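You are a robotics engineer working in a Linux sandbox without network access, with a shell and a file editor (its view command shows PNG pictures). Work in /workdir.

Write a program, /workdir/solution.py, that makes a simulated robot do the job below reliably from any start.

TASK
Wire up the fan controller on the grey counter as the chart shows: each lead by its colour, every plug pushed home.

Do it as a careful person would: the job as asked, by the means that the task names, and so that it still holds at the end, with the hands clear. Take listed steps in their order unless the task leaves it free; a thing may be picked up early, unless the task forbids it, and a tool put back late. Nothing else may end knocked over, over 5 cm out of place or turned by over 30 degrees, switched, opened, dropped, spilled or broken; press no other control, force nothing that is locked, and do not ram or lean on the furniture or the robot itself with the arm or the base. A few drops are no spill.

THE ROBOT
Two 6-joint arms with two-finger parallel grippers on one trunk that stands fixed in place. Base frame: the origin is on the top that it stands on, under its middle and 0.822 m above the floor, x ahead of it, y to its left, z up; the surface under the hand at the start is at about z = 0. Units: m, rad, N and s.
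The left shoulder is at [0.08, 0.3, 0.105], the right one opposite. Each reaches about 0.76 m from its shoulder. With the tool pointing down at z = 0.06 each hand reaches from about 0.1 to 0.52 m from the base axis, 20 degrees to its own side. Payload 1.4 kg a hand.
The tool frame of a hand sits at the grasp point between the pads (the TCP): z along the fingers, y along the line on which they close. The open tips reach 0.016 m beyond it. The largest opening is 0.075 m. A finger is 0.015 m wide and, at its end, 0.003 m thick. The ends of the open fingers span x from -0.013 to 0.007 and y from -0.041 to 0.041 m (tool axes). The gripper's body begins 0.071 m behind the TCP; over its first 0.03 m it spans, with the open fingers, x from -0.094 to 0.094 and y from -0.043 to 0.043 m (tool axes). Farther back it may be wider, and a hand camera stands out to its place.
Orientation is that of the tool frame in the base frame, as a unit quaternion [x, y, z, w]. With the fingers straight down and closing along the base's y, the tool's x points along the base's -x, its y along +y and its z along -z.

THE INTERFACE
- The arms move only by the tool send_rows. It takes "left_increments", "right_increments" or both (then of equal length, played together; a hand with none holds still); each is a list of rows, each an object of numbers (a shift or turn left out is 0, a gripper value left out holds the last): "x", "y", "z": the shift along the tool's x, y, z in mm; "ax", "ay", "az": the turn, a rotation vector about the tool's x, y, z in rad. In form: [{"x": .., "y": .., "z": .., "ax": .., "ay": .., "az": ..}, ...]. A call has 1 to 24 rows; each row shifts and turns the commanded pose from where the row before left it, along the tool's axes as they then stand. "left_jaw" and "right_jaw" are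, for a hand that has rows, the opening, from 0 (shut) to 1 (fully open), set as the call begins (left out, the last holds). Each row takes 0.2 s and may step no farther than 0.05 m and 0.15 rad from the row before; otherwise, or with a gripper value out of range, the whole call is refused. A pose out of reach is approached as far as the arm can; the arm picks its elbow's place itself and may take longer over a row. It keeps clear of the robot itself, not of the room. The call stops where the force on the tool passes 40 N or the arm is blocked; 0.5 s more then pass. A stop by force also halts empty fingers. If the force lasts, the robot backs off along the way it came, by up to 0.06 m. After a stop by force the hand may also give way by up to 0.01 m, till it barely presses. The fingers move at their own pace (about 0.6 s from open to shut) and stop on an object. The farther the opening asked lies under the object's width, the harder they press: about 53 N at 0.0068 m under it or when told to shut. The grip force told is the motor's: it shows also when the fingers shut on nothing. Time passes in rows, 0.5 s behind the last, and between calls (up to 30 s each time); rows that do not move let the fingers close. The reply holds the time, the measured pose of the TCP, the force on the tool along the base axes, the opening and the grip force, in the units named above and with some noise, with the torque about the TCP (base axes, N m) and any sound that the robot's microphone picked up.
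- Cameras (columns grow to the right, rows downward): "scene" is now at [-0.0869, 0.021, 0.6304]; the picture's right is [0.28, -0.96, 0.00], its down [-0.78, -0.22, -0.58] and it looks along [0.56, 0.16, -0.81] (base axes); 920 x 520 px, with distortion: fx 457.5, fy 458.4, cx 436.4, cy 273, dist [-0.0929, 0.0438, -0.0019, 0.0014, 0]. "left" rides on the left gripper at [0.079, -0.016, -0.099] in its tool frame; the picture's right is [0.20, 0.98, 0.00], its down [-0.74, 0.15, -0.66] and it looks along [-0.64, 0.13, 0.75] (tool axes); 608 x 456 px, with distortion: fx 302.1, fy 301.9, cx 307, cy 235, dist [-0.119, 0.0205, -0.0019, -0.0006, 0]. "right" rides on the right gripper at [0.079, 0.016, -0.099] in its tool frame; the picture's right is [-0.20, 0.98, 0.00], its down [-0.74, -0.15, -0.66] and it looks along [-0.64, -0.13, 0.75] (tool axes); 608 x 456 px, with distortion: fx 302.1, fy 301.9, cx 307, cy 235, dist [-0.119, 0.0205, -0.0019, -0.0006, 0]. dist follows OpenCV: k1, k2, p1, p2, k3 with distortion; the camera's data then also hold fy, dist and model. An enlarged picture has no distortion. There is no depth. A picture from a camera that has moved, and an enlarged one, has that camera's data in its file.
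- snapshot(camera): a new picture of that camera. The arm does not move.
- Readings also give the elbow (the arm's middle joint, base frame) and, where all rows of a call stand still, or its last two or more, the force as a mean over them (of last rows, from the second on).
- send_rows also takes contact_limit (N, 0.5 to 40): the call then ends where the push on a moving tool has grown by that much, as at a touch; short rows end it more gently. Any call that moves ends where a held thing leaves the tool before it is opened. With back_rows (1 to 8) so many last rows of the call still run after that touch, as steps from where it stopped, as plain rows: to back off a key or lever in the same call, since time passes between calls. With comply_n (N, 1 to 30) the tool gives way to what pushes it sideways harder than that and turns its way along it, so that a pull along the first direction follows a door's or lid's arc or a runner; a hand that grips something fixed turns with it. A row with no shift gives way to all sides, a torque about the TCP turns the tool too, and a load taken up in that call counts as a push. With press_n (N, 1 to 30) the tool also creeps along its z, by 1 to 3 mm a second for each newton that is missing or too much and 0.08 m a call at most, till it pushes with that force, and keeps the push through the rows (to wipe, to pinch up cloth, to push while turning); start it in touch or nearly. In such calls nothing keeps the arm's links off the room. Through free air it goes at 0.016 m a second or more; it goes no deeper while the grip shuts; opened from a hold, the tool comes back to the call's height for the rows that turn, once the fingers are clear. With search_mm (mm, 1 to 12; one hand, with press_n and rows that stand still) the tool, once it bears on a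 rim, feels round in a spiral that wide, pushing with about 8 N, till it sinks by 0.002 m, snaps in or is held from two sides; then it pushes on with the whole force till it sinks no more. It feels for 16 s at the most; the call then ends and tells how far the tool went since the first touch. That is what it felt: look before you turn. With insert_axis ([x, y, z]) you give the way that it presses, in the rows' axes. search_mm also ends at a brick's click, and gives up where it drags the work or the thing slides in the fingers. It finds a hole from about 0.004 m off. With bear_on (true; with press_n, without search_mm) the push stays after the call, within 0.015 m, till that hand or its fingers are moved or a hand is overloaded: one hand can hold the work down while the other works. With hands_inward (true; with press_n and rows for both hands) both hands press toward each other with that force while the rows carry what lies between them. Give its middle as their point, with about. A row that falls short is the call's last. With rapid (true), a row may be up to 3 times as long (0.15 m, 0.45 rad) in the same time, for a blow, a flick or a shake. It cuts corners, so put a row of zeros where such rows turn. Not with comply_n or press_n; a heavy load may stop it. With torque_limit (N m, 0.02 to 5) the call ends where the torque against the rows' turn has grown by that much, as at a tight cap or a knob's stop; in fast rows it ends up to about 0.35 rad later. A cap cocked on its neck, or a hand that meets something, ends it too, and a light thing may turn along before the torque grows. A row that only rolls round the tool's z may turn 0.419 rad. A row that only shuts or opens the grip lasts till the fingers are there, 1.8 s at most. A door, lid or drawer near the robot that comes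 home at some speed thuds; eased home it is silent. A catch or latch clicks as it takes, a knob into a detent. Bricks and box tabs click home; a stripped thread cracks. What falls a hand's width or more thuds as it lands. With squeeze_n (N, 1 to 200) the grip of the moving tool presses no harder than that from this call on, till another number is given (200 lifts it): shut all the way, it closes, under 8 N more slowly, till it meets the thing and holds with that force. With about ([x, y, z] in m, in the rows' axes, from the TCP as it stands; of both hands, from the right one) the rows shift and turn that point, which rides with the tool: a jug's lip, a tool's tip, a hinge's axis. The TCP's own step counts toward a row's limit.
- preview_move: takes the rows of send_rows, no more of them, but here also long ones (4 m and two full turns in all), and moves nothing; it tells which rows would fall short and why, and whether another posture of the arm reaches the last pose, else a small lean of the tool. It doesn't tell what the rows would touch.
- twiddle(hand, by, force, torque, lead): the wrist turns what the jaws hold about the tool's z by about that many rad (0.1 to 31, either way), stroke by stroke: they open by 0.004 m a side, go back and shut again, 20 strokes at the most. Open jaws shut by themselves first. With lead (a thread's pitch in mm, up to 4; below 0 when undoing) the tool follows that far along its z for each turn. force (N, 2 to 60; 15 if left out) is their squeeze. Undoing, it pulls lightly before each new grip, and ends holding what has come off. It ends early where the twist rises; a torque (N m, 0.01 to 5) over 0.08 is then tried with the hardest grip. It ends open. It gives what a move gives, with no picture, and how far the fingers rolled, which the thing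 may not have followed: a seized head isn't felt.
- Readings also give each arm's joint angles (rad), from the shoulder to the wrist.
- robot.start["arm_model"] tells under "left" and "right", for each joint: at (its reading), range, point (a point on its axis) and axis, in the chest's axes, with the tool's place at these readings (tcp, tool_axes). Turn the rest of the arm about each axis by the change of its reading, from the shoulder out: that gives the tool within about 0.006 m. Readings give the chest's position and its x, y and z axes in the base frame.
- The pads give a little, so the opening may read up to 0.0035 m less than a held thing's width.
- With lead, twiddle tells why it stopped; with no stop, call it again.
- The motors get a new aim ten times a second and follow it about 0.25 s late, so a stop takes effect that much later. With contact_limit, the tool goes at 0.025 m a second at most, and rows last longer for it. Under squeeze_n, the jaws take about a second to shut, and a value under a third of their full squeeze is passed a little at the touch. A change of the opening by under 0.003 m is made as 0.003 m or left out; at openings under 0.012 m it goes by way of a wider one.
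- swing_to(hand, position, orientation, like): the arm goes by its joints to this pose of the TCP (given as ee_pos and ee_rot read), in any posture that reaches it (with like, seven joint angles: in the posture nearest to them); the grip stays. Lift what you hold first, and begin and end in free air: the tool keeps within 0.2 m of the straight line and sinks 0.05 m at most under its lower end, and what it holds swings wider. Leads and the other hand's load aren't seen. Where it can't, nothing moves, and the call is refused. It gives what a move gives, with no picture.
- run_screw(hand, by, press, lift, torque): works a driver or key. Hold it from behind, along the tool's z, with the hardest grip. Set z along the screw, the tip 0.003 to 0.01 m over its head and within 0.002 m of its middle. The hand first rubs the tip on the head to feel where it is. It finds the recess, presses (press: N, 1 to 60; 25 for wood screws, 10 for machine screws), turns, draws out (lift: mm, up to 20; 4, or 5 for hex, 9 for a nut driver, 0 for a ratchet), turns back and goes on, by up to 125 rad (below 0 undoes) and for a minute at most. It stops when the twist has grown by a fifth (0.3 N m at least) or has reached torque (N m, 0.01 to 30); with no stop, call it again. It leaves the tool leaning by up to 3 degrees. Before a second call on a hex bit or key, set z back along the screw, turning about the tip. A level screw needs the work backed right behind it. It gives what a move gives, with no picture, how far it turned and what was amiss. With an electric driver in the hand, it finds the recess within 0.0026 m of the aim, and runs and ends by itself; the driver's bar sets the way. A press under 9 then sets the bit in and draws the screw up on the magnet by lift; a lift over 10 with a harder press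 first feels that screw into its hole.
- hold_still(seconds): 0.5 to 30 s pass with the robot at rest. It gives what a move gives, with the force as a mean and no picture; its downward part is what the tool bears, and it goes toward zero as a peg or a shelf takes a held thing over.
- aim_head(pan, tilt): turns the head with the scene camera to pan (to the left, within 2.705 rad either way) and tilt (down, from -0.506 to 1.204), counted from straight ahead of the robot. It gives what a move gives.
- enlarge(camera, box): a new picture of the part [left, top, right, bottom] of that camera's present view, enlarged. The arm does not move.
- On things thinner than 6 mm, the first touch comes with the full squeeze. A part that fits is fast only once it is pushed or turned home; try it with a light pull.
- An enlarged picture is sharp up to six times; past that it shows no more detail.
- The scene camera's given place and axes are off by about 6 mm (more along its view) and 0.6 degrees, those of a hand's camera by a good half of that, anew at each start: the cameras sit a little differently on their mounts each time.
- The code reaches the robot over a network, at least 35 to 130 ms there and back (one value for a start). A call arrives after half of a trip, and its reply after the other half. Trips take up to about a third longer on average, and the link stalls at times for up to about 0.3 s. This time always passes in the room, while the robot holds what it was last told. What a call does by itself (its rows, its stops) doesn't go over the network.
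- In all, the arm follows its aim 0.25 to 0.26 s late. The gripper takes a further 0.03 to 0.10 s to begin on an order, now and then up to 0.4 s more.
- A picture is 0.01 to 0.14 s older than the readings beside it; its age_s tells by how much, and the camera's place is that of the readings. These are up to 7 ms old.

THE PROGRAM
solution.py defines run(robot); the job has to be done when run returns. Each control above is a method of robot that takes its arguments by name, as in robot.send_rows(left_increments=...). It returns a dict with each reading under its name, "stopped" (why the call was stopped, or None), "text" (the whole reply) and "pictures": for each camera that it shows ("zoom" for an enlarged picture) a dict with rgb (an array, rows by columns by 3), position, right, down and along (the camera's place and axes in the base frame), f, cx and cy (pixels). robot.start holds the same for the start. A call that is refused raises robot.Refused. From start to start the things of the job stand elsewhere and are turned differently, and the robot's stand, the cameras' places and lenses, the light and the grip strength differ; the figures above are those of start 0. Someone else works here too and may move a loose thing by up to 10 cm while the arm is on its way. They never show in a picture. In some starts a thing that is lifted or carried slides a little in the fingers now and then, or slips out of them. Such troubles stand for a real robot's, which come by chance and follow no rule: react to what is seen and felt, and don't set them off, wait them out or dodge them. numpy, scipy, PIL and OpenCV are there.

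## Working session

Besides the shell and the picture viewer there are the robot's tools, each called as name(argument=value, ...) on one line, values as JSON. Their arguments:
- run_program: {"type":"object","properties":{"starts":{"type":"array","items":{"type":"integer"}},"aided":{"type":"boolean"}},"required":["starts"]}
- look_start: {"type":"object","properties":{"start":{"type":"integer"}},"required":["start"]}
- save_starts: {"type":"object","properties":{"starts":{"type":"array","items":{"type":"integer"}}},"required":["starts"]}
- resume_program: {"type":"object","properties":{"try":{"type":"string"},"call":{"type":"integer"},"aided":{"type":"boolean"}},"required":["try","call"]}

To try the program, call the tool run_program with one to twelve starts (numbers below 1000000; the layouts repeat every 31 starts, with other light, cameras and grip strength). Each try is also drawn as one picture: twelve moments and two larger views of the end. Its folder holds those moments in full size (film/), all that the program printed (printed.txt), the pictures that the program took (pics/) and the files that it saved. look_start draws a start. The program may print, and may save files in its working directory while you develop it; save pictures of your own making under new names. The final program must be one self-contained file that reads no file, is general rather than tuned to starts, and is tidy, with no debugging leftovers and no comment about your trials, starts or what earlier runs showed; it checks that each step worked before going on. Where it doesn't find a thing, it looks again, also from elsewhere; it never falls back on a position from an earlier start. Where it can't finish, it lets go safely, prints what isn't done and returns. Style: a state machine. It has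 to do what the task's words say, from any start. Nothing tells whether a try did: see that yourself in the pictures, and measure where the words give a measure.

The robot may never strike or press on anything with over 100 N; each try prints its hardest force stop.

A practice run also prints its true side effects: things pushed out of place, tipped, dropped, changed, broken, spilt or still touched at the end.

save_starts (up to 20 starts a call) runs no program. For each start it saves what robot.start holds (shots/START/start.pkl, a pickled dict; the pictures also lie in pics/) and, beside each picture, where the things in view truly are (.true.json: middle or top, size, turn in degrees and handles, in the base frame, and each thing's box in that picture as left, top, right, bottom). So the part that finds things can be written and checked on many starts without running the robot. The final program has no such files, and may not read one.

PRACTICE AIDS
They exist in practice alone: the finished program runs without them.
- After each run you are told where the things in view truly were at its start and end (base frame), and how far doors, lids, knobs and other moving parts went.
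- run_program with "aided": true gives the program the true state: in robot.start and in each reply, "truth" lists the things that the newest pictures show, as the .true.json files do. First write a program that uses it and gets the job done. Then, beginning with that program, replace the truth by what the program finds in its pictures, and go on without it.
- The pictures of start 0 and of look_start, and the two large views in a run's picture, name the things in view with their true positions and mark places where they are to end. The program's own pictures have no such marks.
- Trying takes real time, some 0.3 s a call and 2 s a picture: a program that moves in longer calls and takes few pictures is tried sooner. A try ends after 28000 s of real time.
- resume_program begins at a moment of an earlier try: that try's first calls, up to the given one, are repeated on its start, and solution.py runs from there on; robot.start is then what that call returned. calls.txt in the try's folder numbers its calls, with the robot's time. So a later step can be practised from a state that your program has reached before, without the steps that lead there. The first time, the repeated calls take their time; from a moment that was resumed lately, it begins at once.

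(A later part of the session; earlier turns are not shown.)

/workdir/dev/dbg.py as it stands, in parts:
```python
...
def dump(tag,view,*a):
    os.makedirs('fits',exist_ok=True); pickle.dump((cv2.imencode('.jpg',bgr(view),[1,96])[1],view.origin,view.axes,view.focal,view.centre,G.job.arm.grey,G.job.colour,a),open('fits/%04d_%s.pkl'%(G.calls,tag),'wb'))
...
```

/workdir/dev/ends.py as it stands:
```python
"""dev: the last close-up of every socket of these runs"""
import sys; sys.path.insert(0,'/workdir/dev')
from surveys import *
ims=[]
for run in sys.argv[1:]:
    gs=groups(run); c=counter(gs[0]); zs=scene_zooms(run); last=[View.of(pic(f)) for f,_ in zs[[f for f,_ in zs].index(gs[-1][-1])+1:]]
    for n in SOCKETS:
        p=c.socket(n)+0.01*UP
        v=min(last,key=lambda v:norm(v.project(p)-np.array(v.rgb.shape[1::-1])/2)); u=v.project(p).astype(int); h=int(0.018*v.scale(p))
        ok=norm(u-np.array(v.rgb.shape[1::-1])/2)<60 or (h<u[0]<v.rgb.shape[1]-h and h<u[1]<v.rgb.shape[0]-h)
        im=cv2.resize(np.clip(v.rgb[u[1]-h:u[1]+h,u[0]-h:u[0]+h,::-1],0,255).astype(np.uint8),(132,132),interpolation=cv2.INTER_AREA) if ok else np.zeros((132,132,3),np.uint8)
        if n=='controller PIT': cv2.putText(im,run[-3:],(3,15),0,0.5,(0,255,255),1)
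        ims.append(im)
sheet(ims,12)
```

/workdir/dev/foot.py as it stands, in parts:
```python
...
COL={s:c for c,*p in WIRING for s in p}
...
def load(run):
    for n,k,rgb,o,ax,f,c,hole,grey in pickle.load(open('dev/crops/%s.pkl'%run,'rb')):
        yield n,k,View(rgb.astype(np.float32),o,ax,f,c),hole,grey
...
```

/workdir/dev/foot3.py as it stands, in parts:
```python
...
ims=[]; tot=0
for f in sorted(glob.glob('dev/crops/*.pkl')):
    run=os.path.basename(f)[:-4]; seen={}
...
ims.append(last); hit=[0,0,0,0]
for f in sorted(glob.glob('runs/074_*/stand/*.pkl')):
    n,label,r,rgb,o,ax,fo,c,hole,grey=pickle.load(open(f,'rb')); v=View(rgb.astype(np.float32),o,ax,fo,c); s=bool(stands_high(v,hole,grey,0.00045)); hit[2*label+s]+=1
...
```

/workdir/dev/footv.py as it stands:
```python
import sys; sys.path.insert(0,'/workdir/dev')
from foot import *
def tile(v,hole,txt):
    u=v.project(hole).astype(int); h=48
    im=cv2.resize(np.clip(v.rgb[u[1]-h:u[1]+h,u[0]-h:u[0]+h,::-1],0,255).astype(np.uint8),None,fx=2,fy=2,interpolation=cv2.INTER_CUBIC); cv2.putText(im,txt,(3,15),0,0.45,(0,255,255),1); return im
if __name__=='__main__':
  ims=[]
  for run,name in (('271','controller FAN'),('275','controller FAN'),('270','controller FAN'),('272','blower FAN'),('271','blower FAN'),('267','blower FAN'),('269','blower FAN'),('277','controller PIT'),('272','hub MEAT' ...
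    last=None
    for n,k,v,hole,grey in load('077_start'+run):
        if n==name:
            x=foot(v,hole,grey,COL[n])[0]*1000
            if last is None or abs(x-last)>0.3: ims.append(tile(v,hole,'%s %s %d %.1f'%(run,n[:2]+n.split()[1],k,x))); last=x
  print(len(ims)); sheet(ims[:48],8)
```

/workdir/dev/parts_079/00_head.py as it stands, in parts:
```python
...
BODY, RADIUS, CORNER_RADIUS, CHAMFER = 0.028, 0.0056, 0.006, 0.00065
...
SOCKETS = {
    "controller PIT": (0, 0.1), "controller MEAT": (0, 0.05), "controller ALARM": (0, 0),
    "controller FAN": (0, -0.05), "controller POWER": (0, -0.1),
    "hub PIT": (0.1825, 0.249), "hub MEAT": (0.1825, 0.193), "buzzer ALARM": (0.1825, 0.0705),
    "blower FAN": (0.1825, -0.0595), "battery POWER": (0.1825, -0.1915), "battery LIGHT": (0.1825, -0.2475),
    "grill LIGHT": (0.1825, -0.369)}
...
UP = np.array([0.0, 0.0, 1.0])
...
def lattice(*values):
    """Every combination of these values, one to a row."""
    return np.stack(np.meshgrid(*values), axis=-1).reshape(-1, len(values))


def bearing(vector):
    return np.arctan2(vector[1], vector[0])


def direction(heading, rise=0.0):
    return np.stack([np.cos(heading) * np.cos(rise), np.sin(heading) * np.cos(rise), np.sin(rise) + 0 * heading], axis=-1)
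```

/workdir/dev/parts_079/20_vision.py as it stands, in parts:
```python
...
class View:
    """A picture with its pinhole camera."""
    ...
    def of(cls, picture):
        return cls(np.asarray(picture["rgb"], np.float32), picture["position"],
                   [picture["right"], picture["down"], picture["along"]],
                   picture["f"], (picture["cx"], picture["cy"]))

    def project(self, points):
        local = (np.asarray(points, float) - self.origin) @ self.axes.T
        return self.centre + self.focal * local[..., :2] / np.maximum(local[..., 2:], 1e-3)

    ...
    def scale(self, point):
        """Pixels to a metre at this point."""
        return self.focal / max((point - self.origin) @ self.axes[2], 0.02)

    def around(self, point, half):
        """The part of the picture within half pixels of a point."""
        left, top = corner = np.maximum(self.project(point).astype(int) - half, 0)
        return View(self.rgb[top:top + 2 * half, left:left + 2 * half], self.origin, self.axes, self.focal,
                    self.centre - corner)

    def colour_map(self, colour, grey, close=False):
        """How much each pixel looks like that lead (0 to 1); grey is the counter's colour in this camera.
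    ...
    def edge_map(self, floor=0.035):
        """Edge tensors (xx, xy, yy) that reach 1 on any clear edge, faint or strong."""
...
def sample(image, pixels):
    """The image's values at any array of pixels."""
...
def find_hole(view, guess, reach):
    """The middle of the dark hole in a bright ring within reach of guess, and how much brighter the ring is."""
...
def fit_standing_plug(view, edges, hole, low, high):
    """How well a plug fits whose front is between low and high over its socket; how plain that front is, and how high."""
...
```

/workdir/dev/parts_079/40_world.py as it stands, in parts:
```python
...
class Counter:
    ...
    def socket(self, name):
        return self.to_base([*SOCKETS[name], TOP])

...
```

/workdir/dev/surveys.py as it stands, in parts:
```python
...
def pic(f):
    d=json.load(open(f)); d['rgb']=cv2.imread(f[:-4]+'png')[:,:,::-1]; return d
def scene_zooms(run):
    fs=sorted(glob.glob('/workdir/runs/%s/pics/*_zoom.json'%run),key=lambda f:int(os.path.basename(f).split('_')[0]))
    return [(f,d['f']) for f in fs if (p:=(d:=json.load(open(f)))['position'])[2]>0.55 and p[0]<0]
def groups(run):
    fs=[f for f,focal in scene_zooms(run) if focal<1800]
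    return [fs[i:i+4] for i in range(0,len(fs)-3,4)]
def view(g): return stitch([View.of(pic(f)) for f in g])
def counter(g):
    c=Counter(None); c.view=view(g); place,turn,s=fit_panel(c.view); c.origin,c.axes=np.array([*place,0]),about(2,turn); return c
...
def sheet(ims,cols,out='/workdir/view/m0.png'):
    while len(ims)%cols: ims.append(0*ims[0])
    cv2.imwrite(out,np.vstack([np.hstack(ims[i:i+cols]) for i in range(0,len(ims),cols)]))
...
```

run_program(starts=[278,279,280,281,282,283,284,285,286,287])

```text
start 278: the program ran to its end; ended at 1873 s after 1533 calls; force stops 0; side effects: none; picture: runs/079_start278/film.png
truly, at the start (base frame, m): yellow lead middle [0.472, 0.595, 0.002]; yellow plug middle [0.377, 0.501, 0.006], turned 144.0 degrees; yellow plug middle [0.412, 0.475, 0.006], turned -36.0 degrees; green lead middle [0.092, -0.085, 0.002]; green plug middle [0.136, 0.041, 0.006], turned 151.0 degrees; green plug middle [0.174, 0.019, 0.006], turned -29.0 degrees; white lead middle [0.452, -0.153, 0.002]; white plug middle [0.398, -0.031, 0.006], turned -165.0 degrees; white plug middle [0.441, -0.02, 0.006], turned 14.0 degrees; blue lead middle [0.226, 0.613, 0.002]; blue plug middle [0.238, 0.483, 0.006], turned -165.0 degrees; blue plug middle [0.281, 0.494, 0.006], turned -165.0 degrees; red lead middle [0.256, 0.212, 0.002]; red plug middle [0.217, 0.087, 0.006], turned 172.0 degrees; red plug middle [0.261, 0.081, 0.006], turned 137.0 degrees; orange lead middle [0.353, -0.1, 0.002]
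truly, at the end (base frame, m): yellow lead middle [0.46, 0.39, 0.068]; yellow plug middle [0.52, 0.478, 0.052], turned 72.0 degrees; yellow plug middle [0.337, 0.33, 0.052], turned -157.0 degrees; green lead middle [0.459, 0.313, 0.087]; green plug middle [0.519, 0.422, 0.052], turned -160.0 degrees; green plug middle [0.337, 0.28, 0.052], turned -32.0 degrees; white lead middle [0.398, 0.285, 0.074]; white plug middle [0.337, 0.23, 0.052], turned -44.0 degrees; white plug middle [0.519, 0.3, 0.052], turned -130.0 degrees; blue lead middle [0.462, 0.19, 0.057]; blue plug middle [0.52, 0.17, 0.054], turned 115.0 degrees; blue plug middle [0.337, 0.18, 0.054], turned 175.0 degrees; red lead middle [0.434, 0.085, 0.056]; red plug middle [0.519, 0.038, 0.054], turned -45.0 degrees; red plug middle [0.337, 0.13, 0.054], turned -104.0 degrees; orange lead middle [0.518, -0.103, 0.072]
All twelve plugs are home.

start 279: the program ran to its end; ended at 1948 s after 1590 calls; force stops 0; side effects: none; picture: runs/079_start279/film.png
truly, at the start (base frame, m): yellow lead middle [0.345, 0.491, 0.002]; yellow plug middle [0.366, 0.359, 0.006], turned -162.0 degrees; yellow plug middle [0.408, 0.373, 0.006], turned 18.0 degrees; green lead middle [0.235, -0.189, 0.002]; green plug middle [0.204, -0.059, 0.006], turned -176.0 degrees; green plug middle [0.248, -0.056, 0.006], turned 4.0 degrees; white lead middle [0.417, -0.247, 0.002]; white plug middle [0.403, -0.115, 0.006], turned 176.0 degrees; white plug middle [0.447, -0.118, 0.006], turned -4.0 degrees; blue lead middle [0.207, 0.465, 0.002]; blue plug middle [0.186, 0.335, 0.006], turned -180.0 degrees; blue plug middle [0.23, 0.336, 0.006], turned -180.0 degrees; red lead middle [0.262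, 0.169, 0.002]; red plug middle [0.234, 0.041, 0.006], turned 178.0 degrees; red plug middle [0.278, 0.039, 0.006], turned 143.0 degrees; orange lead middle [0.355, -0.226, 0.002]
truly, at the end (base frame, m): yellow lead middle [0.45, 0.282, 0.061]; yellow plug middle [0.52, 0.378, 0.052], turned 168.0 degrees; yellow plug middle [0.337, 0.23, 0.052], turned 143.0 degrees; green lead middle [0.45, 0.233, 0.051]; green plug middle [0.52, 0.322, 0.052], turned 160.0 degrees; green plug middle [0.337, 0.18, 0.052], turned -13.0 degrees; white lead middle [0.439, 0.136, 0.055]; white plug middle [0.337, 0.13, 0.052], turned -53.0 degrees; white plug middle [0.52, 0.2, 0.052], turned -34.0 degrees; blue lead middle [0.475, 0.029, 0.095]; blue plug middle [0.52, 0.07, 0.054], turned 120.0 degrees; blue plug middle [0.337, 0.08, 0.054], turned 119.0 degrees; red lead middle [0.453, 0.022, 0.066]; red plug middle [0.52, -0.062, 0.054], turned 93.0 degrees; red plug middle [0.337, 0.03, 0.054], turned -111.0 degrees; orange lead middle [0.546, -0.208, 0.086]
white lead, controller ALARM: the fingers do not get down round the plug
All twelve plugs are home.

start 280: the program ran to its end; ended at 2770 s after 2258 calls; force stops 0; side effects: none; picture: runs/079_start280/film.png
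truly, at the start (base frame, m): yellow lead middle [0.324, 0.489, 0.002]; yellow plug middle [0.358, 0.359, 0.006], turned -156.0 degrees; yellow plug middle [0.398, 0.377, 0.006], turned 24.0 degrees; green lead middle [0.182, -0.105, 0.002]; green plug middle [0.132, 0.019, 0.006], turned -167.0 degrees; green plug middle [0.175, 0.028, 0.006], turned 12.0 degrees; white lead middle [0.356, -0.216, 0.002]; white plug middle [0.406, -0.092, 0.006], turned 149.0 degrees; white plug middle [0.444, -0.115, 0.006], turned -31.0 degrees; blue lead middle [0.198, 0.488, 0.002]; blue plug middle [0.229, 0.36, 0.006], turned -176.0 degrees; red lead middle [0.262, 0.132, 0.002]; red plug middle [0.219, 0.01, 0.006], turned 164.0 degrees; red plug middle [0.262, -0.001, 0.006], turned 163.0 degrees; orange lead middle [0.276, -0.212, 0.002]; orange plug middle [0.293, -0.082, 0.006], turned 163.0 degrees
truly, at the end (base frame, m): yellow lead middle [0.44, 0.326, 0.062]; yellow plug middle [0.337, 0.23, 0.052], turned -171.0 degrees; yellow plug middle [0.52, 0.378, 0.052], turned 21.0 degrees; green lead middle [0.457, 0.227, 0.055]; green plug middle [0.52, 0.322, 0.052], turned -155.0 degrees; green plug middle [0.337, 0.18, 0.052], turned 32.0 degrees; white lead middle [0.427, 0.158, 0.063]; white plug middle [0.52, 0.2, 0.052], turned -80.0 degrees; white plug middle [0.337, 0.13, 0.052], turned -10.0 degrees; blue lead middle [0.468, 0.04, 0.09]; blue plug middle [0.52, 0.07, 0.054], turned 118.0 degrees; blue plug middle [0.337, 0.08, 0.054], turned 161.0 degrees; red lead middle [0.456, 0.02, 0.08]; red plug middle [0.52, -0.062, 0.054], turned -96.0 degrees; red plug middle [0.337, 0.03, 0.054], turned -104.0 degrees; orange lead middle [0.525, -0.188, 0.056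]
red lead, battery POWER: the socket is out of reach with this grip
orange lead, battery LIGHT: the plug is not where it was
orange lead, battery LIGHT: the plug cannot be stood up in the fingers
orange lead, grill LIGHT: the fingers missed the cable, or took another with it
orange lead, grill LIGHT: the fingers missed the cable, or took another with it
orange lead, grill LIGHT: the fingers missed the cable, or took another with it
orange lead, grill LIGHT: the fingers missed the cable, or took another with it
orange lead, grill LIGHT: the hand cannot get to the lead
orange lead, grill LIGHT: the hand cannot get to the lead
orange lead, grill LIGHT: the fingers missed the cable, or took another with it
All twelve plugs are home.

start 281: the program ran to its end; ended at 2761 s after 2272 calls; force stops 3, the hardest at 53 N; side effects: none; picture: runs/079_start281/film.png
truly, at the start (base frame, m): yellow lead middle [0.354, 0.481, 0.002]; yellow plug middle [0.385, 0.352, 0.006], turned -157.0 degrees; yellow plug middle [0.425, 0.369, 0.006], turned 23.0 degrees; green lead middle [0.23, -0.13, 0.002]; green plug middle [0.227, 0.003, 0.006], turned 172.0 degrees; green plug middle [0.27, -0.003, 0.006], turned -8.0 degrees; white lead middle [0.375, -0.201, 0.004]; white plug middle [0.401, -0.07, 0.006], turned -37.0 degrees; white plug middle [0.441, -0.085, 0.006], turned -17.0 degrees; blue lead middle [0.204, 0.493, 0.002]; blue plug middle [0.236, 0.366, 0.006], turned -176.0 degrees; red lead middle [0.229, 0.216, 0.002]; red plug middle [0.178, 0.095, 0.006], turned 166.0 degrees; red plug middle [0.22, 0.085, 0.006], turned 131.0 degrees; orange lead middle [0.384, -0.181, 0.004]; orange plug middle [0.301, -0.082, 0.006], turned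 24.0 degrees
truly, at the end (base frame, m): yellow lead middle [0.447, 0.356, 0.068]; yellow plug middle [0.52, 0.428, 0.052], turned 161.0 degrees; yellow plug middle [0.337, 0.28, 0.052], turned 171.0 degrees; green lead middle [0.414, 0.344, 0.055]; green plug middle [0.52, 0.372, 0.054], turned -165.0 degrees; green plug middle [0.337, 0.23, 0.052], turned 18.0 degrees; white lead middle [0.431, 0.172, 0.094]; white plug middle [0.52, 0.25, 0.052], turned 151.0 degrees; white plug middle [0.337, 0.18, 0.052], turned -44.0 degrees; blue lead middle [0.44, 0.054, 0.078]; blue plug middle [0.52, 0.119, 0.054], turned 124.0 degrees; blue plug middle [0.337, 0.13, 0.054], turned 129.0 degrees; red lead middle [0.456, 0.095, 0.07]; red plug middle [0.519, -0.012, 0.054], turned 11.0 degrees; red plug middle [0.337, 0.08, 0.054], turned -149.0 degrees; orange lead middle [0.52, -0.144, 0.074]
red lead, battery POWER: the socket is out of reach with this grip
The plug in controller MEAT has come out.
yellow lead, hub PIT: the hand cannot get to the lead
yellow lead, hub PIT: the fingers missed the cable, or took another with it
yellow lead, hub PIT: the fingers missed the cable, or took another with it
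yellow lead, hub PIT: the hand cannot get to the lead
yellow lead, hub PIT: the fingers missed the cable, or took another with it
yellow lead, hub PIT: the fingers missed the cable, or took another with it
yellow lead, hub PIT: the fingers missed the cable, or took another with it
yellow lead, hub PIT: the fingers missed the cable, or took another with it
yellow lead, hub PIT: the arm was stopped on its way
yellow lead, hub PIT: the plug is not where it was
All twelve plugs are home.

start 282: the program ran to its end; ended at 1890 s after 1578 calls; force stops 0; side effects: none; picture: runs/079_start282/film.png
truly, at the start (base frame, m): yellow lead middle [0.404, 0.501, 0.002]; yellow plug middle [0.346, 0.381, 0.006], turned -19.0 degrees; yellow plug middle [0.383, 0.369, 0.006], turned 163.0 degrees; green lead middle [0.183, -0.156, 0.002]; green plug middle [0.122, -0.041, 0.006], turned -158.0 degrees; green plug middle [0.161, -0.023, 0.006], turned -167.0 degrees; white lead middle [0.376, -0.185, 0.002]; white plug middle [0.396, -0.053, 0.006], turned 162.0 degrees; white plug middle [0.438, -0.067, 0.006], turned -18.0 degrees; blue lead middle [0.302, 0.411, 0.002]; blue plug middle [0.214, 0.311, 0.006], turned 146.0 degrees; blue plug middle [0.254, 0.292, 0.006], turned 148.0 degrees; red lead middle [0.164, 0.096, 0.002]; red plug middle [0.213, -0.026, 0.006], turned -149.0 degrees; red plug middle [0.25, -0.002, 0.006], turned 48.0 degrees; orange lead middle [0.284, -0.252, 0.002]
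truly, at the end (base frame, m): yellow lead middle [0.453, 0.287, 0.062]; yellow plug middle [0.52, 0.378, 0.052], turned 123.0 degrees; yellow plug middle [0.337, 0.23, 0.052], turned 145.0 degrees; green lead middle [0.434, 0.217, 0.065]; green plug middle [0.52, 0.322, 0.052], turned 161.0 degrees; green plug middle [0.337, 0.18, 0.052], turned -44.0 degrees; white lead middle [0.427, 0.178, 0.064]; white plug middle [0.337, 0.13, 0.052], turned -55.0 degrees; white plug middle [0.52, 0.2, 0.052], turned -125.0 degrees; blue lead middle [0.439, 0.01, 0.059]; blue plug middle [0.52, 0.07, 0.054], turned 121.0 degrees; blue plug middle [0.337, 0.08, 0.054], turned 158.0 degrees; red lead middle [0.442, -0.029, 0.066]; red plug middle [0.519, -0.062, 0.054], turned -172.0 degrees; red plug middle [0.337, 0.03, 0.054], turned 160.0 degrees; orange lead middle [0.546, -0.217, 0.082]
green lead, controller MEAT: the plug is not properly in the fingers
All twelve plugs are home.

start 283: the program ran to its end; ended at 2278 s after 1800 calls; force stops 0; side effects: none; picture: runs/079_start283/film.png
truly, at the start (base frame, m): yellow lead middle [0.448, 0.578, 0.002]; yellow plug middle [0.375, 0.466, 0.006], turned 156.0 degrees; yellow plug middle [0.415, 0.448, 0.006], turned -24.0 degrees; green lead middle [0.13, -0.005, 0.002]; green plug middle [0.117, 0.128, 0.006], turned 176.0 degrees; green plug middle [0.161, 0.125, 0.006], turned -4.0 degrees; white lead middle [0.416, -0.151, 0.002]; white plug middle [0.402, -0.019, 0.006], turned 177.0 degrees; white plug middle [0.446, -0.021, 0.006], turned -3.0 degrees; blue lead middle [0.185, 0.512, 0.002]; blue plug middle [0.157, 0.383, 0.006], turned 177.0 degrees; blue plug middle [0.201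, 0.382, 0.006], turned 177.0 degrees; red lead middle [0.269, 0.232, 0.002]; red plug middle [0.221, 0.114, 0.006], turned 159.0 degrees; red plug middle [0.262, 0.099, 0.006], turned 158.0 degrees; orange lead middle [0.336, -0.144, 0.002]
truly, at the end (base frame, m): yellow lead middle [0.461, 0.39, 0.068]; yellow plug middle [0.52, 0.478, 0.052], turned 76.0 degrees; yellow plug middle [0.337, 0.33, 0.052], turned -165.0 degrees; green lead middle [0.45, 0.287, 0.075]; green plug middle [0.52, 0.422, 0.052], turned -156.0 degrees; green plug middle [0.337, 0.28, 0.052], turned -28.0 degrees; white lead middle [0.401, 0.243, 0.075]; white plug middle [0.519, 0.3, 0.052], turned 63.0 degrees; white plug middle [0.337, 0.23, 0.052], turned -37.0 degrees; blue lead middle [0.459, 0.188, 0.058]; blue plug middle [0.338, 0.18, 0.054], turned 134.0 degrees; blue plug middle [0.519, 0.17, 0.054], turned -52.0 degrees; red lead middle [0.469, 0.118, 0.063]; red plug middle [0.337, 0.13, 0.054], turned 166.0 degrees; red plug middle [0.52, 0.038, 0.054], turned -178.0 degrees; orange lead middle [0.581, -0.077, 0.067]
red lead, controller POWER: the plug cannot be stood up in the fingers
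The plug in controller POWER has come out.
red lead, controller POWER: the plug has left the fingers
green lead, hub MEAT: the plug cannot be stood up in the fingers
All twelve plugs are home.

start 284: the program ran to its end; ended at 2776 s after 2224 calls; force stops 0; side effects: none; picture: runs/079_start284/film.png
truly, at the start (base frame, m): yellow lead middle [0.479, 0.461, 0.002]; yellow plug middle [0.384, 0.367, 0.006], turned 144.0 degrees; yellow plug middle [0.42, 0.341, 0.006], turned -36.0 degrees; green lead middle [0.178, -0.184, 0.002]; green plug middle [0.222, -0.058, 0.006], turned 150.0 degrees; green plug middle [0.261, -0.079, 0.006], turned -31.0 degrees; white lead middle [0.453, -0.2, 0.002]; white plug middle [0.412, -0.076, 0.006], turned -166.0 degrees; white plug middle [0.454, -0.065, 0.006], turned 15.0 degrees; blue lead middle [0.233, 0.431, 0.002]; blue plug middle [0.262, 0.303, 0.006], turned -158.0 degrees; blue plug middle [0.302, 0.32, 0.006], turned -158.0 degrees; red lead middle [0.193, 0.287, 0.002]; red plug middle [0.211, 0.157, 0.006], turned -163.0 degrees; red plug middle [0.253, 0.17, 0.006], turned 162.0 degrees; orange lead middle [0.294, -0.098, 0.004]
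truly, at the end (base frame, m): yellow lead middle [0.465, 0.272, 0.067]; yellow plug middle [0.52, 0.378, 0.052], turned 156.0 degrees; yellow plug middle [0.337, 0.23, 0.052], turned -171.0 degrees; green lead middle [0.428, 0.276, 0.054]; green plug middle [0.337, 0.18, 0.052], turned -23.0 degrees; green plug middle [0.52, 0.322, 0.052], turned -155.0 degrees; white lead middle [0.422, 0.185, 0.06]; white plug middle [0.52, 0.2, 0.052], turned 10.0 degrees; white plug middle [0.337, 0.13, 0.052], turned -57.0 degrees; blue lead middle [0.45, 0.001, 0.07]; blue plug middle [0.52, 0.069, 0.055], turned 119.0 degrees; blue plug middle [0.338, 0.08, 0.055], turned 27.0 degrees; red lead middle [0.452, 0.037, 0.083]; red plug middle [0.519, -0.062, 0.054], turned -174.0 degrees; red plug middle [0.337, 0.03, 0.054], turned 156.0 degrees; orange lead middle [0.58, -0.16, 0.089]
white lead, controller ALARM: the fingers do not get down round the plug
white lead, controller ALARM: the fingers do not get down round the plug
white lead, controller ALARM: the fingers do not get down round the plug
blue lead, controller FAN: the plug has left the fingers
blue lead, controller FAN: the plug cannot be stood up in the fingers
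The plug in controller FAN stands high.
blue lead, controller FAN: the fingers missed the plug
The plug in buzzer ALARM stands high.
All twelve plugs are home.

start 285: the program ran to its end; ended at 2027 s after 1584 calls; force stops 0; side effects: none; picture: runs/079_start285/film.png
truly, at the start (base frame, m): yellow lead middle [0.326, 0.611, 0.002]; yellow plug middle [0.32, 0.477, 0.006], turned -173.0 degrees; yellow plug middle [0.364, 0.482, 0.006], turned 7.0 degrees; green lead middle [0.131, -0.053, 0.002]; green plug middle [0.156, 0.078, 0.006], turned 160.0 degrees; green plug middle [0.197, 0.063, 0.006], turned -20.0 degrees; white lead middle [0.428, -0.134, 0.002]; white plug middle [0.393, -0.006, 0.006], turned -174.0 degrees; white plug middle [0.437, -0.001, 0.006], turned 6.0 degrees; blue lead middle [0.209, 0.549, 0.002]; blue plug middle [0.18, 0.421, 0.006], turned 177.0 degrees; blue plug middle [0.224, 0.419, 0.006], turned 177.0 degrees; red lead middle [0.251, 0.195, 0.002]; red plug middle [0.234, 0.064, 0.006], turned -178.0 degrees; red plug middle [0.278, 0.066, 0.006], turned 147.0 degrees; orange lead middle [0.35, -0.145, 0.002]
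truly, at the end (base frame, m): yellow lead middle [0.477, 0.41, 0.102]; yellow plug middle [0.52, 0.478, 0.052], turned 170.0 degrees; yellow plug middle [0.337, 0.33, 0.052], turned -149.0 degrees; green lead middle [0.405, 0.338, 0.074]; green plug middle [0.52, 0.422, 0.052], turned -17.0 degrees; green plug middle [0.337, 0.28, 0.052], turned -24.0 degrees; white lead middle [0.433, 0.282, 0.055]; white plug middle [0.337, 0.23, 0.052], turned -42.0 degrees; white plug middle [0.52, 0.3, 0.052], turned -166.0 degrees; blue lead middle [0.468, 0.177, 0.065]; blue plug middle [0.52, 0.17, 0.054], turned 120.0 degrees; blue plug middle [0.337, 0.18, 0.054], turned -179.0 degrees; red lead middle [0.433, 0.087, 0.057]; red plug middle [0.52, 0.038, 0.054], turned -40.0 degrees; red plug middle [0.337, 0.13, 0.054], turned -101.0 degrees; orange lead middle [0.54, -0.122, 0.084]
green lead, hub MEAT: the plug cannot be stood up in the fingers
All twelve plugs are home.

start 286: the program ran to its end; ended at 1844 s after 1479 calls; force stops 0; side effects: none; picture: runs/079_start286/film.png
truly, at the start (base frame, m): yellow lead middle [0.427, 0.486, 0.002]; yellow plug middle [0.412, 0.354, 0.006], turned -177.0 degrees; yellow plug middle [0.456, 0.356, 0.006], turned 3.0 degrees; green lead middle [0.192, -0.169, 0.002]; green plug middle [0.232, -0.042, 0.006], turned 153.0 degrees; green plug middle [0.271, -0.062, 0.006], turned -27.0 degrees; white lead middle [0.421, -0.191, 0.002]; white plug middle [0.394, -0.06, 0.006], turned -178.0 degrees; white plug middle [0.438, -0.058, 0.006], turned 2.0 degrees; blue lead middle [0.203, 0.485, 0.002]; blue plug middle [0.247, 0.362, 0.006], turned -151.0 degrees; blue plug middle [0.286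, 0.383, 0.006], turned -151.0 degrees; red lead middle [0.262, 0.164, 0.002]; red plug middle [0.229, 0.04, 0.006], turned 169.0 degrees; red plug middle [0.273, 0.032, 0.006], turned 167.0 degrees; orange lead middle [0.356, -0.254, 0.002]
truly, at the end (base frame, m): yellow lead middle [0.46, 0.283, 0.062]; yellow plug middle [0.52, 0.378, 0.052], turned 168.0 degrees; yellow plug middle [0.337, 0.23, 0.052], turned 145.0 degrees; green lead middle [0.428, 0.244, 0.051]; green plug middle [0.52, 0.322, 0.052], turned -153.0 degrees; green plug middle [0.337, 0.18, 0.052], turned -48.0 degrees; white lead middle [0.431, 0.185, 0.063]; white plug middle [0.52, 0.2, 0.052], turned -124.0 degrees; white plug middle [0.337, 0.13, 0.052], turned -45.0 degrees; blue lead middle [0.473, 0.034, 0.086]; blue plug middle [0.52, 0.07, 0.054], turned 119.0 degrees; blue plug middle [0.337, 0.08, 0.054], turned 161.0 degrees; red lead middle [0.458, 0.022, 0.069]; red plug middle [0.52, -0.062, 0.054], turned 92.0 degrees; red plug middle [0.337, 0.03, 0.054], turned -111.0 degrees; orange lead middle [0.547, -0.213, 0.076]
All twelve plugs are home.

start 287: the program ran to its end; ended at 2564 s after 2016 calls; force stops 0; side effects: none; picture: runs/079_start287/film.png
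truly, at the start (base frame, m): yellow lead middle [0.459, 0.418, 0.003]; yellow plug middle [0.4, 0.305, 0.006], turned 152.0 degrees; yellow plug middle [0.439, 0.284, 0.006], turned 152.0 degrees; green lead middle [0.207, -0.076, 0.002]; green plug middle [0.118, 0.023, 0.006], turned -148.0 degrees; green plug middle [0.155, 0.047, 0.006], turned 32.0 degrees; white lead middle [0.454, -0.194, 0.002]; white plug middle [0.408, -0.074, 0.006], turned -159.0 degrees; white plug middle [0.449, -0.058, 0.006], turned 21.0 degrees; blue lead middle [0.292, 0.489, 0.002]; blue plug middle [0.222, 0.378, 0.006], turned 158.0 degrees; blue plug middle [0.263, 0.361, 0.006], turned 158.0 degrees; red lead middle [0.205, 0.123, 0.002]; red plug middle [0.214, -0.008, 0.006], turned -166.0 degrees; red plug middle [0.256, 0.002, 0.006], turned -179.0 degrees; orange lead middle [0.332, -0.191, 0.002]
truly, at the end (base frame, m): yellow lead middle [0.461, 0.314, 0.067]; yellow plug middle [0.52, 0.378, 0.052], turned 164.0 degrees; yellow plug middle [0.337, 0.23, 0.052], turned -174.0 degrees; green lead middle [0.408, 0.243, 0.076]; green plug middle [0.52, 0.322, 0.052], turned -22.0 degrees; green plug middle [0.337, 0.18, 0.052], turned -6.0 degrees; white lead middle [0.398, 0.153, 0.079]; white plug middle [0.519, 0.2, 0.052], turned -16.0 degrees; white plug middle [0.337, 0.13, 0.052], turned -16.0 degrees; blue lead middle [0.449, 0.013, 0.069]; blue plug middle [0.52, 0.07, 0.054], turned 117.0 degrees; blue plug middle [0.337, 0.08, 0.054], turned 161.0 degrees; red lead middle [0.453, -0.019, 0.061]; red plug middle [0.52, -0.062, 0.054], turned 95.0 degrees; red plug middle [0.337, 0.03, 0.054], turned -68.0 degrees; orange lead middle [0.514, -0.206,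 0.069]
red lead, controller POWER: the plug cannot be stood up in the fingers
red lead, controller POWER: the plug cannot be stood up in the fingers
yellow lead, controller PIT: the fingers do not get down round the plug
All twelve plugs are home.
```

```bash
cd /workdir; python dev/ends.py 079_start278 079_start279 079_start280 079_start281 079_start282 079_start283 079_start284 079_start285 079_start286 079_start287; cp view/m0.png view/m1.png
cat > dev/crops.py <<'E'
"""collects all socket close-ups of self-contained runs -> dev/crops/RUN.pkl"""
import sys,os,pickle; sys.path.insert(0,'/workdir/dev')
from surveys import *
os.makedirs('dev/crops',exist_ok=True)
for run in sys.argv[1:]:
    gs=groups(run); c=counter(gs[0]); zs=scene_zooms(run); ingroup={f for g in gs for f in g}; out=[]; holes={}
    grey=np.median(sample(c.view.rgb,c.view.project(lattice(np.linspace(0.1, 0.45, 40), np.linspace(-0.2, 0.2, 40), [0]))),axis=0)
    for f,_ in zs:
        if f in ingroup: continue
        v=View.of(pic(f)); mid=np.array(v.rgb.shape[1::-1])/2
        n=min(SOCKETS,key=lambda n:norm(v.project(c.socket(n)+0.01*UP)-mid)); p=c.socket(n)+0.01*UP
        if norm(v.project(p)-mid)>60: continue
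        v=v.around(p,int(0.03*v.scale(p)))
        if n not in holes: holes[n]=find_hole(v,c.socket(n),0.01)[0]; continue
        out.append((n,int(os.path.basename(f).split('_')[0]),np.clip(v.rgb,0,255).astype(np.uint8),v.origin,v.axes,v.focal,v.centre,holes[n],grey))
    pickle.dump(out,open('dev/crops/%s.pkl'%run,'wb')); print(run,len(out),flush=True)
E
python dev/crops.py 079_start281 079_start284 & python dev/crops.py 079_start278 079_start279 079_start280 079_start282 079_start283 079_start285 079_start286 079_start287; wait
```

```text
079_start278 109
079_start281 264
079_start279 110
079_start284 130
079_start280 217
079_start282 108
079_start283 116
079_start285 108
079_start286 113
079_start287 121
```

View /workdir/view/m1.png

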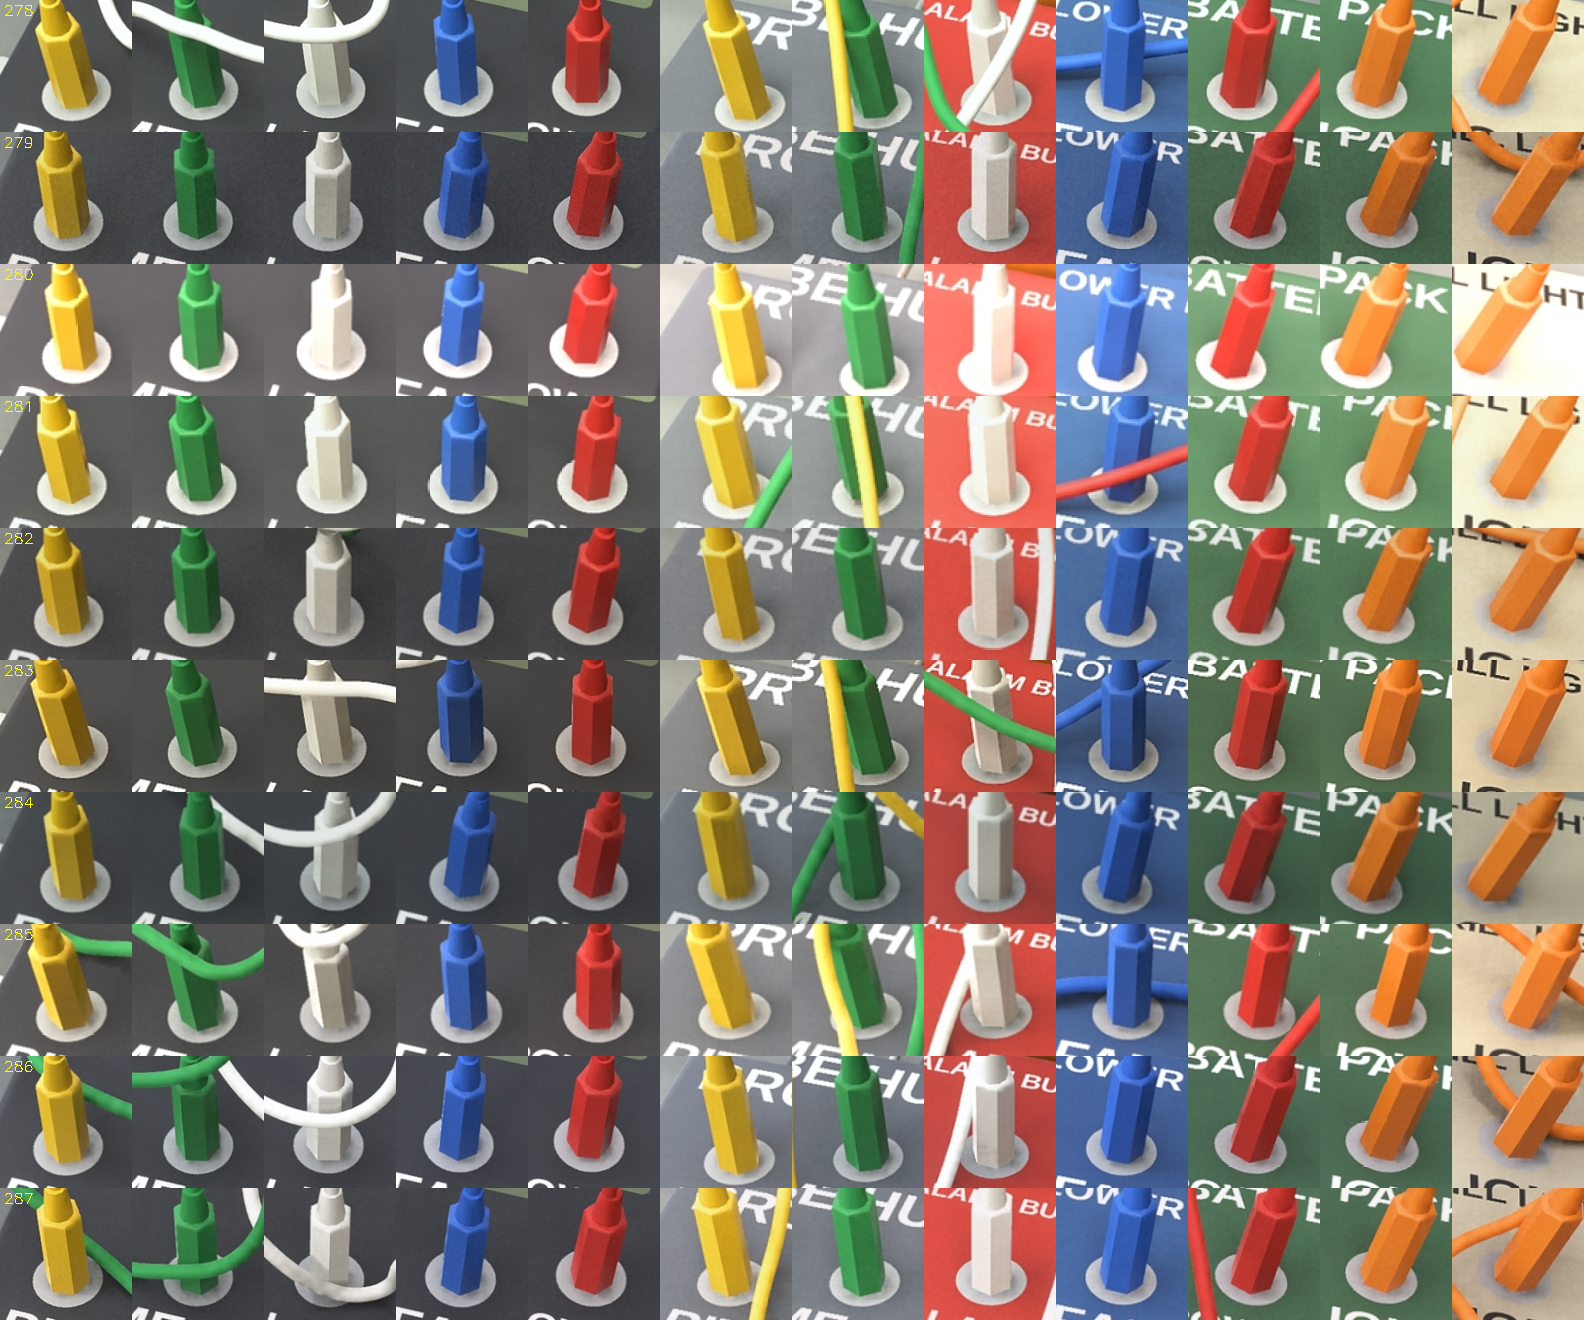

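```bash
cd /workdir; cat > dev/foot4.py <<'E'
import sys; sys.path.insert(0,'/workdir/dev')
from footv import *
ims=[]
for f in sorted(glob.glob('dev/crops/%s*.pkl'%sys.argv[1])):
    run=os.path.basename(f)[:-4]; last={}
    for n,k,v,hole,grey in load(run): last[n]=v,hole
    print(run[-3:],*['%4.1f(%d)'%(h*1000,p*10) for n in SOCKETS if n in last for _,p,h in [fit_standing_plug(last[n][0],last[n][0].edge_map(0.015),last[n][1],-0.001,0.003)]])
for spec in sys.argv[2:]:
    run,name=spec.split(':'); prev=None
    rows=[x for x in load(sys.argv[1]+'_start'+run) if x[0]==name]
    for i,(n,k,v,hole,grey) in enumerate(rows):
        _,p,h=fit_standing_plug(v,v.edge_map(0.015),hole,-0.001,0.003)
        if prev is None or abs(h-prev[0])>0.0002 or abs(p-prev[1])>0.08 or i==len(rows)-1:
            im=tile(v,hole,'%s %s %d'%(run,n[:2]+n.split()[1],k)); cv2.putText(im,'%.1f %.2f'%(h*1000,p),(3,185),0,0.5,(255,0,255),2); ims.append(im); prev=h,p
if ims: sheet(ims[:40],8)
E
python dev/foot4.py 079 "281:hub MEAT" "284:controller FAN" "284:blower FAN" "284:buzzer ALARM" "281:controller MEAT"
```

```text
278 -0.1(7) -0.3(7)  0.2(3) -0.1(8) -0.0(8) -0.1(7) -0.2(7) -0.3(3)  0.0(7) -0.2(7) -0.1(8)  0.0(7)
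279 -0.3(6) -0.5(7) -0.2(3) -0.2(7) -0.3(6) -0.1(7) -0.3(6)  0.0(5) -0.1(7) -0.4(7) -0.3(7) -0.2(8)
280  0.2(7)  0.1(8) -1.0(1) -0.1(7)  0.2(7)  0.1(7) -0.0(8) -0.9(3)  0.0(8)  0.0(8)  0.0(7) -0.1(7)
281 -0.1(7) -0.1(7) -0.1(3) -0.3(7) -0.3(8) -0.0(7)  1.8(3) -0.7(3) -0.3(6) -0.3(8) -0.1(8) -0.4(7)
282 -0.2(7) -0.3(7) -0.2(3) -0.3(8) -0.3(7)  0.0(7) -0.1(7) -0.3(3) -0.3(8) -0.2(7) -0.2(7) -0.2(8)
283 -0.2(6) -0.4(6) -0.0(2) -0.2(6) -0.4(8) -0.2(6) -0.3(6) -0.2(3) -0.0(7) -0.4(7) -0.4(7) -0.4(8)
284 -0.2(6) -0.2(6) -0.1(5)  0.2(6) -0.4(8) -0.3(6) -0.3(7)  0.3(3)  0.0(6) -0.2(6) -0.1(7) -0.2(7)
285 -0.4(6) -0.2(6) -0.3(2) -0.3(6) -0.4(6) -0.3(6) -0.3(5) -0.3(4) -0.4(7) -0.3(7) -0.2(8) -0.4(7)
286 -0.3(7) -0.3(6) -0.4(5) -0.4(8) -0.2(7)  0.0(7) -0.2(7) -0.2(4) -0.0(7) -0.4(7) -0.2(7) -0.4(8)
287 -0.2(6) -0.6(6) -0.4(2) -0.3(7) -0.3(7) -0.2(7) -0.4(7) -0.4(5) -0.3(7) -0.4(7) -0.4(8) -0.3(7)
```

View /workdir/view/m0.png

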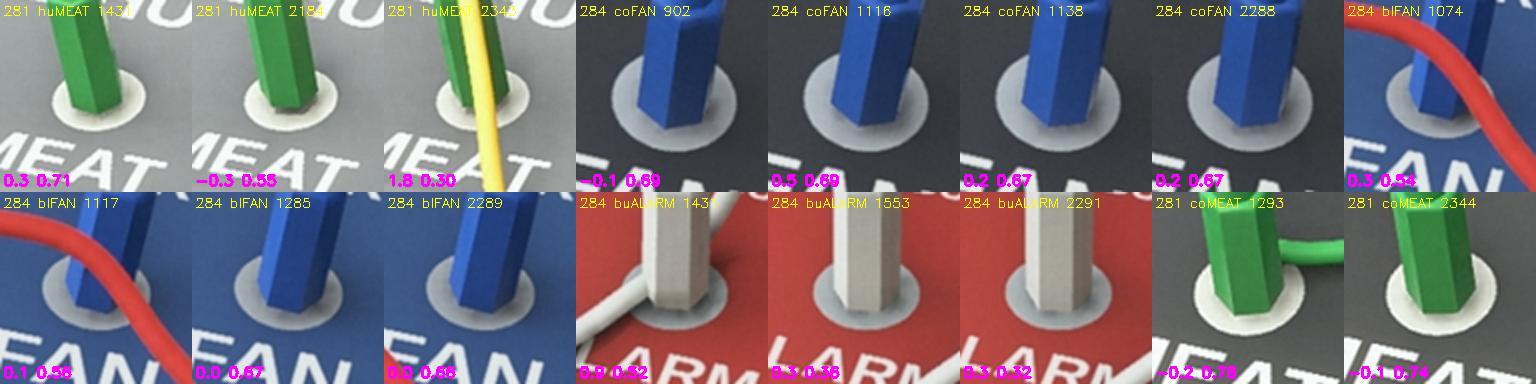

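```bash
cd /workdir; cat > dev/foot5.py <<'E'
import sys; sys.path.insert(0,'/workdir/dev')
from footv import *
def foot_height(view, hole, grey, colour):
    sight, along, across = view.origin - hole, np.arange(-0.002, 0.0086, 0.0002), np.linspace(-0.004, 0.004, 17)
    toward = direction(bearing(sight))
    pixels = view.project(hole + along[:, None] * toward + across[:, None, None] * np.cross(UP, toward))
    chromas, masks = np.ptp(sample(view.rgb / grey, pixels), axis=2), sample(view.colour_map(colour, grey, True), pixels)
    heights = []
    for aside, chroma, mask in zip(across, chromas, masks):
        pale = chroma < chroma[:6].mean() / 2
        end = pale.argmax()
        if end > 6 and mask[:end - 3].min() > 0.5 and pale[end:(along < 0.0068).sum()].all():
            heights.append((np.sqrt(RADIUS ** 2 - aside ** 2) - along[end]) * sight[2] / norm(sight[:2]))
    return np.array(heights)*1000
rows=[]
for f in sorted(glob.glob('dev/crops/*.pkl')):
    run=os.path.basename(f)[:-4]
    for n,k,v,hole,grey in load(run):
        if COL[n]!='white': rows.append((run[-3:],n,k,None,foot_height(v,hole,grey,COL[n]),tile(v,hole,'%s %s %d'%(run[-3:],n[:2]+n.split()[1],k))))
for f in sorted(glob.glob('runs/074_*/stand/*.pkl')):
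    n,label,r,rgb,o,ax,fo,c,hole,grey=pickle.load(open(f,'rb')); v=View(rgb.astype(np.float32),o,ax,fo,c)
    if COL[n]!='white': rows.append((f[14:17],n,int(f[-8:-4]),label,foot_height(v,hole,grey,COL[n]),tile(v,hole,'%s %s %s%s'%(f[14:17],n[:2]+n.split()[1],f[-8:-4],'*'*label))))
val=lambda h:np.percentile(h,25) if len(h)>3 else -9
print(np.histogram([val(r[4]) for r in rows if not r[3]],[-10,-5,-1,-.5,-.25,0,.25,.5,.6,.7,.8,.9,1,1.25,1.5,2,3,10]))
print(np.histogram([val(r[4]) for r in rows if r[3]],[-10,-5,0,.5,1,1.25,1.5,2,3,10]))
ims=[]; seen=set()
for r in sorted(rows,key=lambda r:-val(r[4])):
    key=(r[0],r[1],round(val(r[4])))
    if not r[3] and val(r[4])>0.5 and key not in seen:
        seen.add(key); h=r[4]; cv2.putText(r[5],'%.1f n%d %.1f..%.1f'%(val(h),len(h),h.min(),h.max()),(3,185),0,0.5,(255,0,255),2); ims.append(r[5])
print(len(ims)); sheet(ims[:40],8)
E
time python dev/foot5.py
```

```text
(array([  77,   33,  809, 1338,  971,  107,   34,   25,   10,    5,    1,
          0,    3,    2,    7,    0,    0]), array([-10.  ,  -5.  ,  -1.  ,  -0.5 ,  -0.25,   0.  ,   0.25,   0.5 ,
         0.6 ,   0.7 ,   0.8 ,   0.9 ,   1.  ,   1.25,   1.5 ,   2.  ,
         3.  ,  10.  ]))
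(array([  1,   1,   0,   0,   0,   0,   0,   0, 130]), array([-10.  ,  -5.  ,   0.  ,   0.5 ,   1.  ,   1.25,   1.5 ,   2.  ,
         3.  ,  10.  ]))
11
real	0m10.238s
user	0m8.312s
sys	0m1.457s
```

View /workdir/view/m0.png

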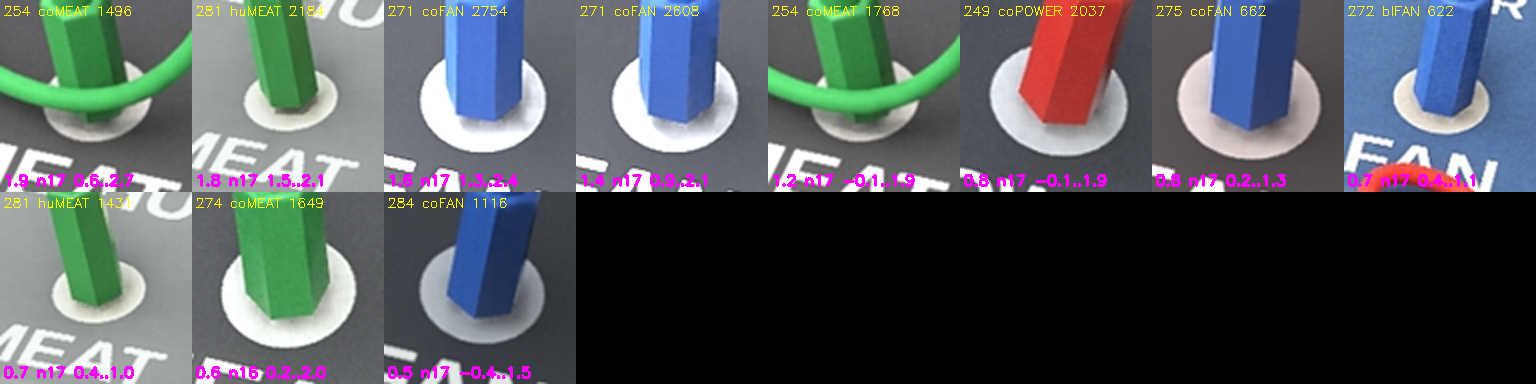

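```bash
cd /workdir; cat dev/story.py; python - <<'E'
import sys; sys.path.insert(0,'dev')
from surveys import *
for r in ('079_start280','079_start281'): print([(i,int(os.path.basename(g[0]).split('_')[0])) for i,g in enumerate(groups(r))])
E
```

```text
"""dev: survey mosaics of a run, small"""
import sys; sys.path.insert(0,'/workdir/dev')
from surveys import *
gs=groups(sys.argv[1]); print(len(gs),[os.path.basename(g[0]).split('_')[0] for g in gs]); ims=[]
W=int(sys.argv[3]) if len(sys.argv)>3 else 530
for i in eval(sys.argv[2]):
    v=view(gs[i]); im=np.clip(v.rgb[...,::-1],0,255).astype(np.uint8); im=cv2.resize(im,(W,int(W*im.shape[0]/im.shape[1])),interpolation=cv2.INTER_AREA)
    if ims: im=cv2.resize(im,ims[0].shape[1::-1])
    cv2.putText(im,'%d %s'%(i,os.path.basename(gs[i][0])[:4]),(3,15),0,0.5,(0,255,255),1); ims.append(im)
sheet(ims,1600//W)
[(0, 17), (1, 33), (2, 37), (3, 78), (4, 221), (5, 310), (6, 417), (7, 489), (8, 570), (9, 643), (10, 783), (11, 833), (12, 926), (13, 1003), (14, 1019), (15, 1060), (16, 1106), (17, 1147), (18, 1189), (19, 1263), (20, 1344), (21, 1401), (22, 1459), (23, 1562), (24, 1647), (25, 1689), (26, 1731), (27, 1810), (28, 1900), (29, 1961), (30, 2023), (31, 2077), (32, 2132), (33, 2193), (34, 2316)]
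[(0, 17), (1, 33), (2, 76), (3, 123), (4, 161), (5, 165), (6, 203), (7, 284), (8, 353), (9, 436), (10, 513), (11, 594), (12, 632), (13, 672), (14, 751), (15, 865), (16, 904), (17, 944), (18, 982), (19, 1072), (20, 1154), (21, 1197), (22, 1281), (23, 1419), (24, 1505), (25, 1551), (26, 1635), (27, 1659), (28, 1718), (29, 1777), (30, 1833), (31, 1892), (32, 1949), (33, 2008), (34, 2079), (35, 2139), (36, 2172), (37, 2193), (38, 2237), (39, 2330)]
```

```bash
cd /workdir; python dev/story.py 079_start281 "[25,26,27,30,33,34,35,36,37,38,39]" 530 >/dev/null; cp view/m0.png view/m1.png; python dev/story.py 079_start280 "[23,24,26,27,28,29,31,32,33]" 530 > /dev/null
```

```text
(no output)
```

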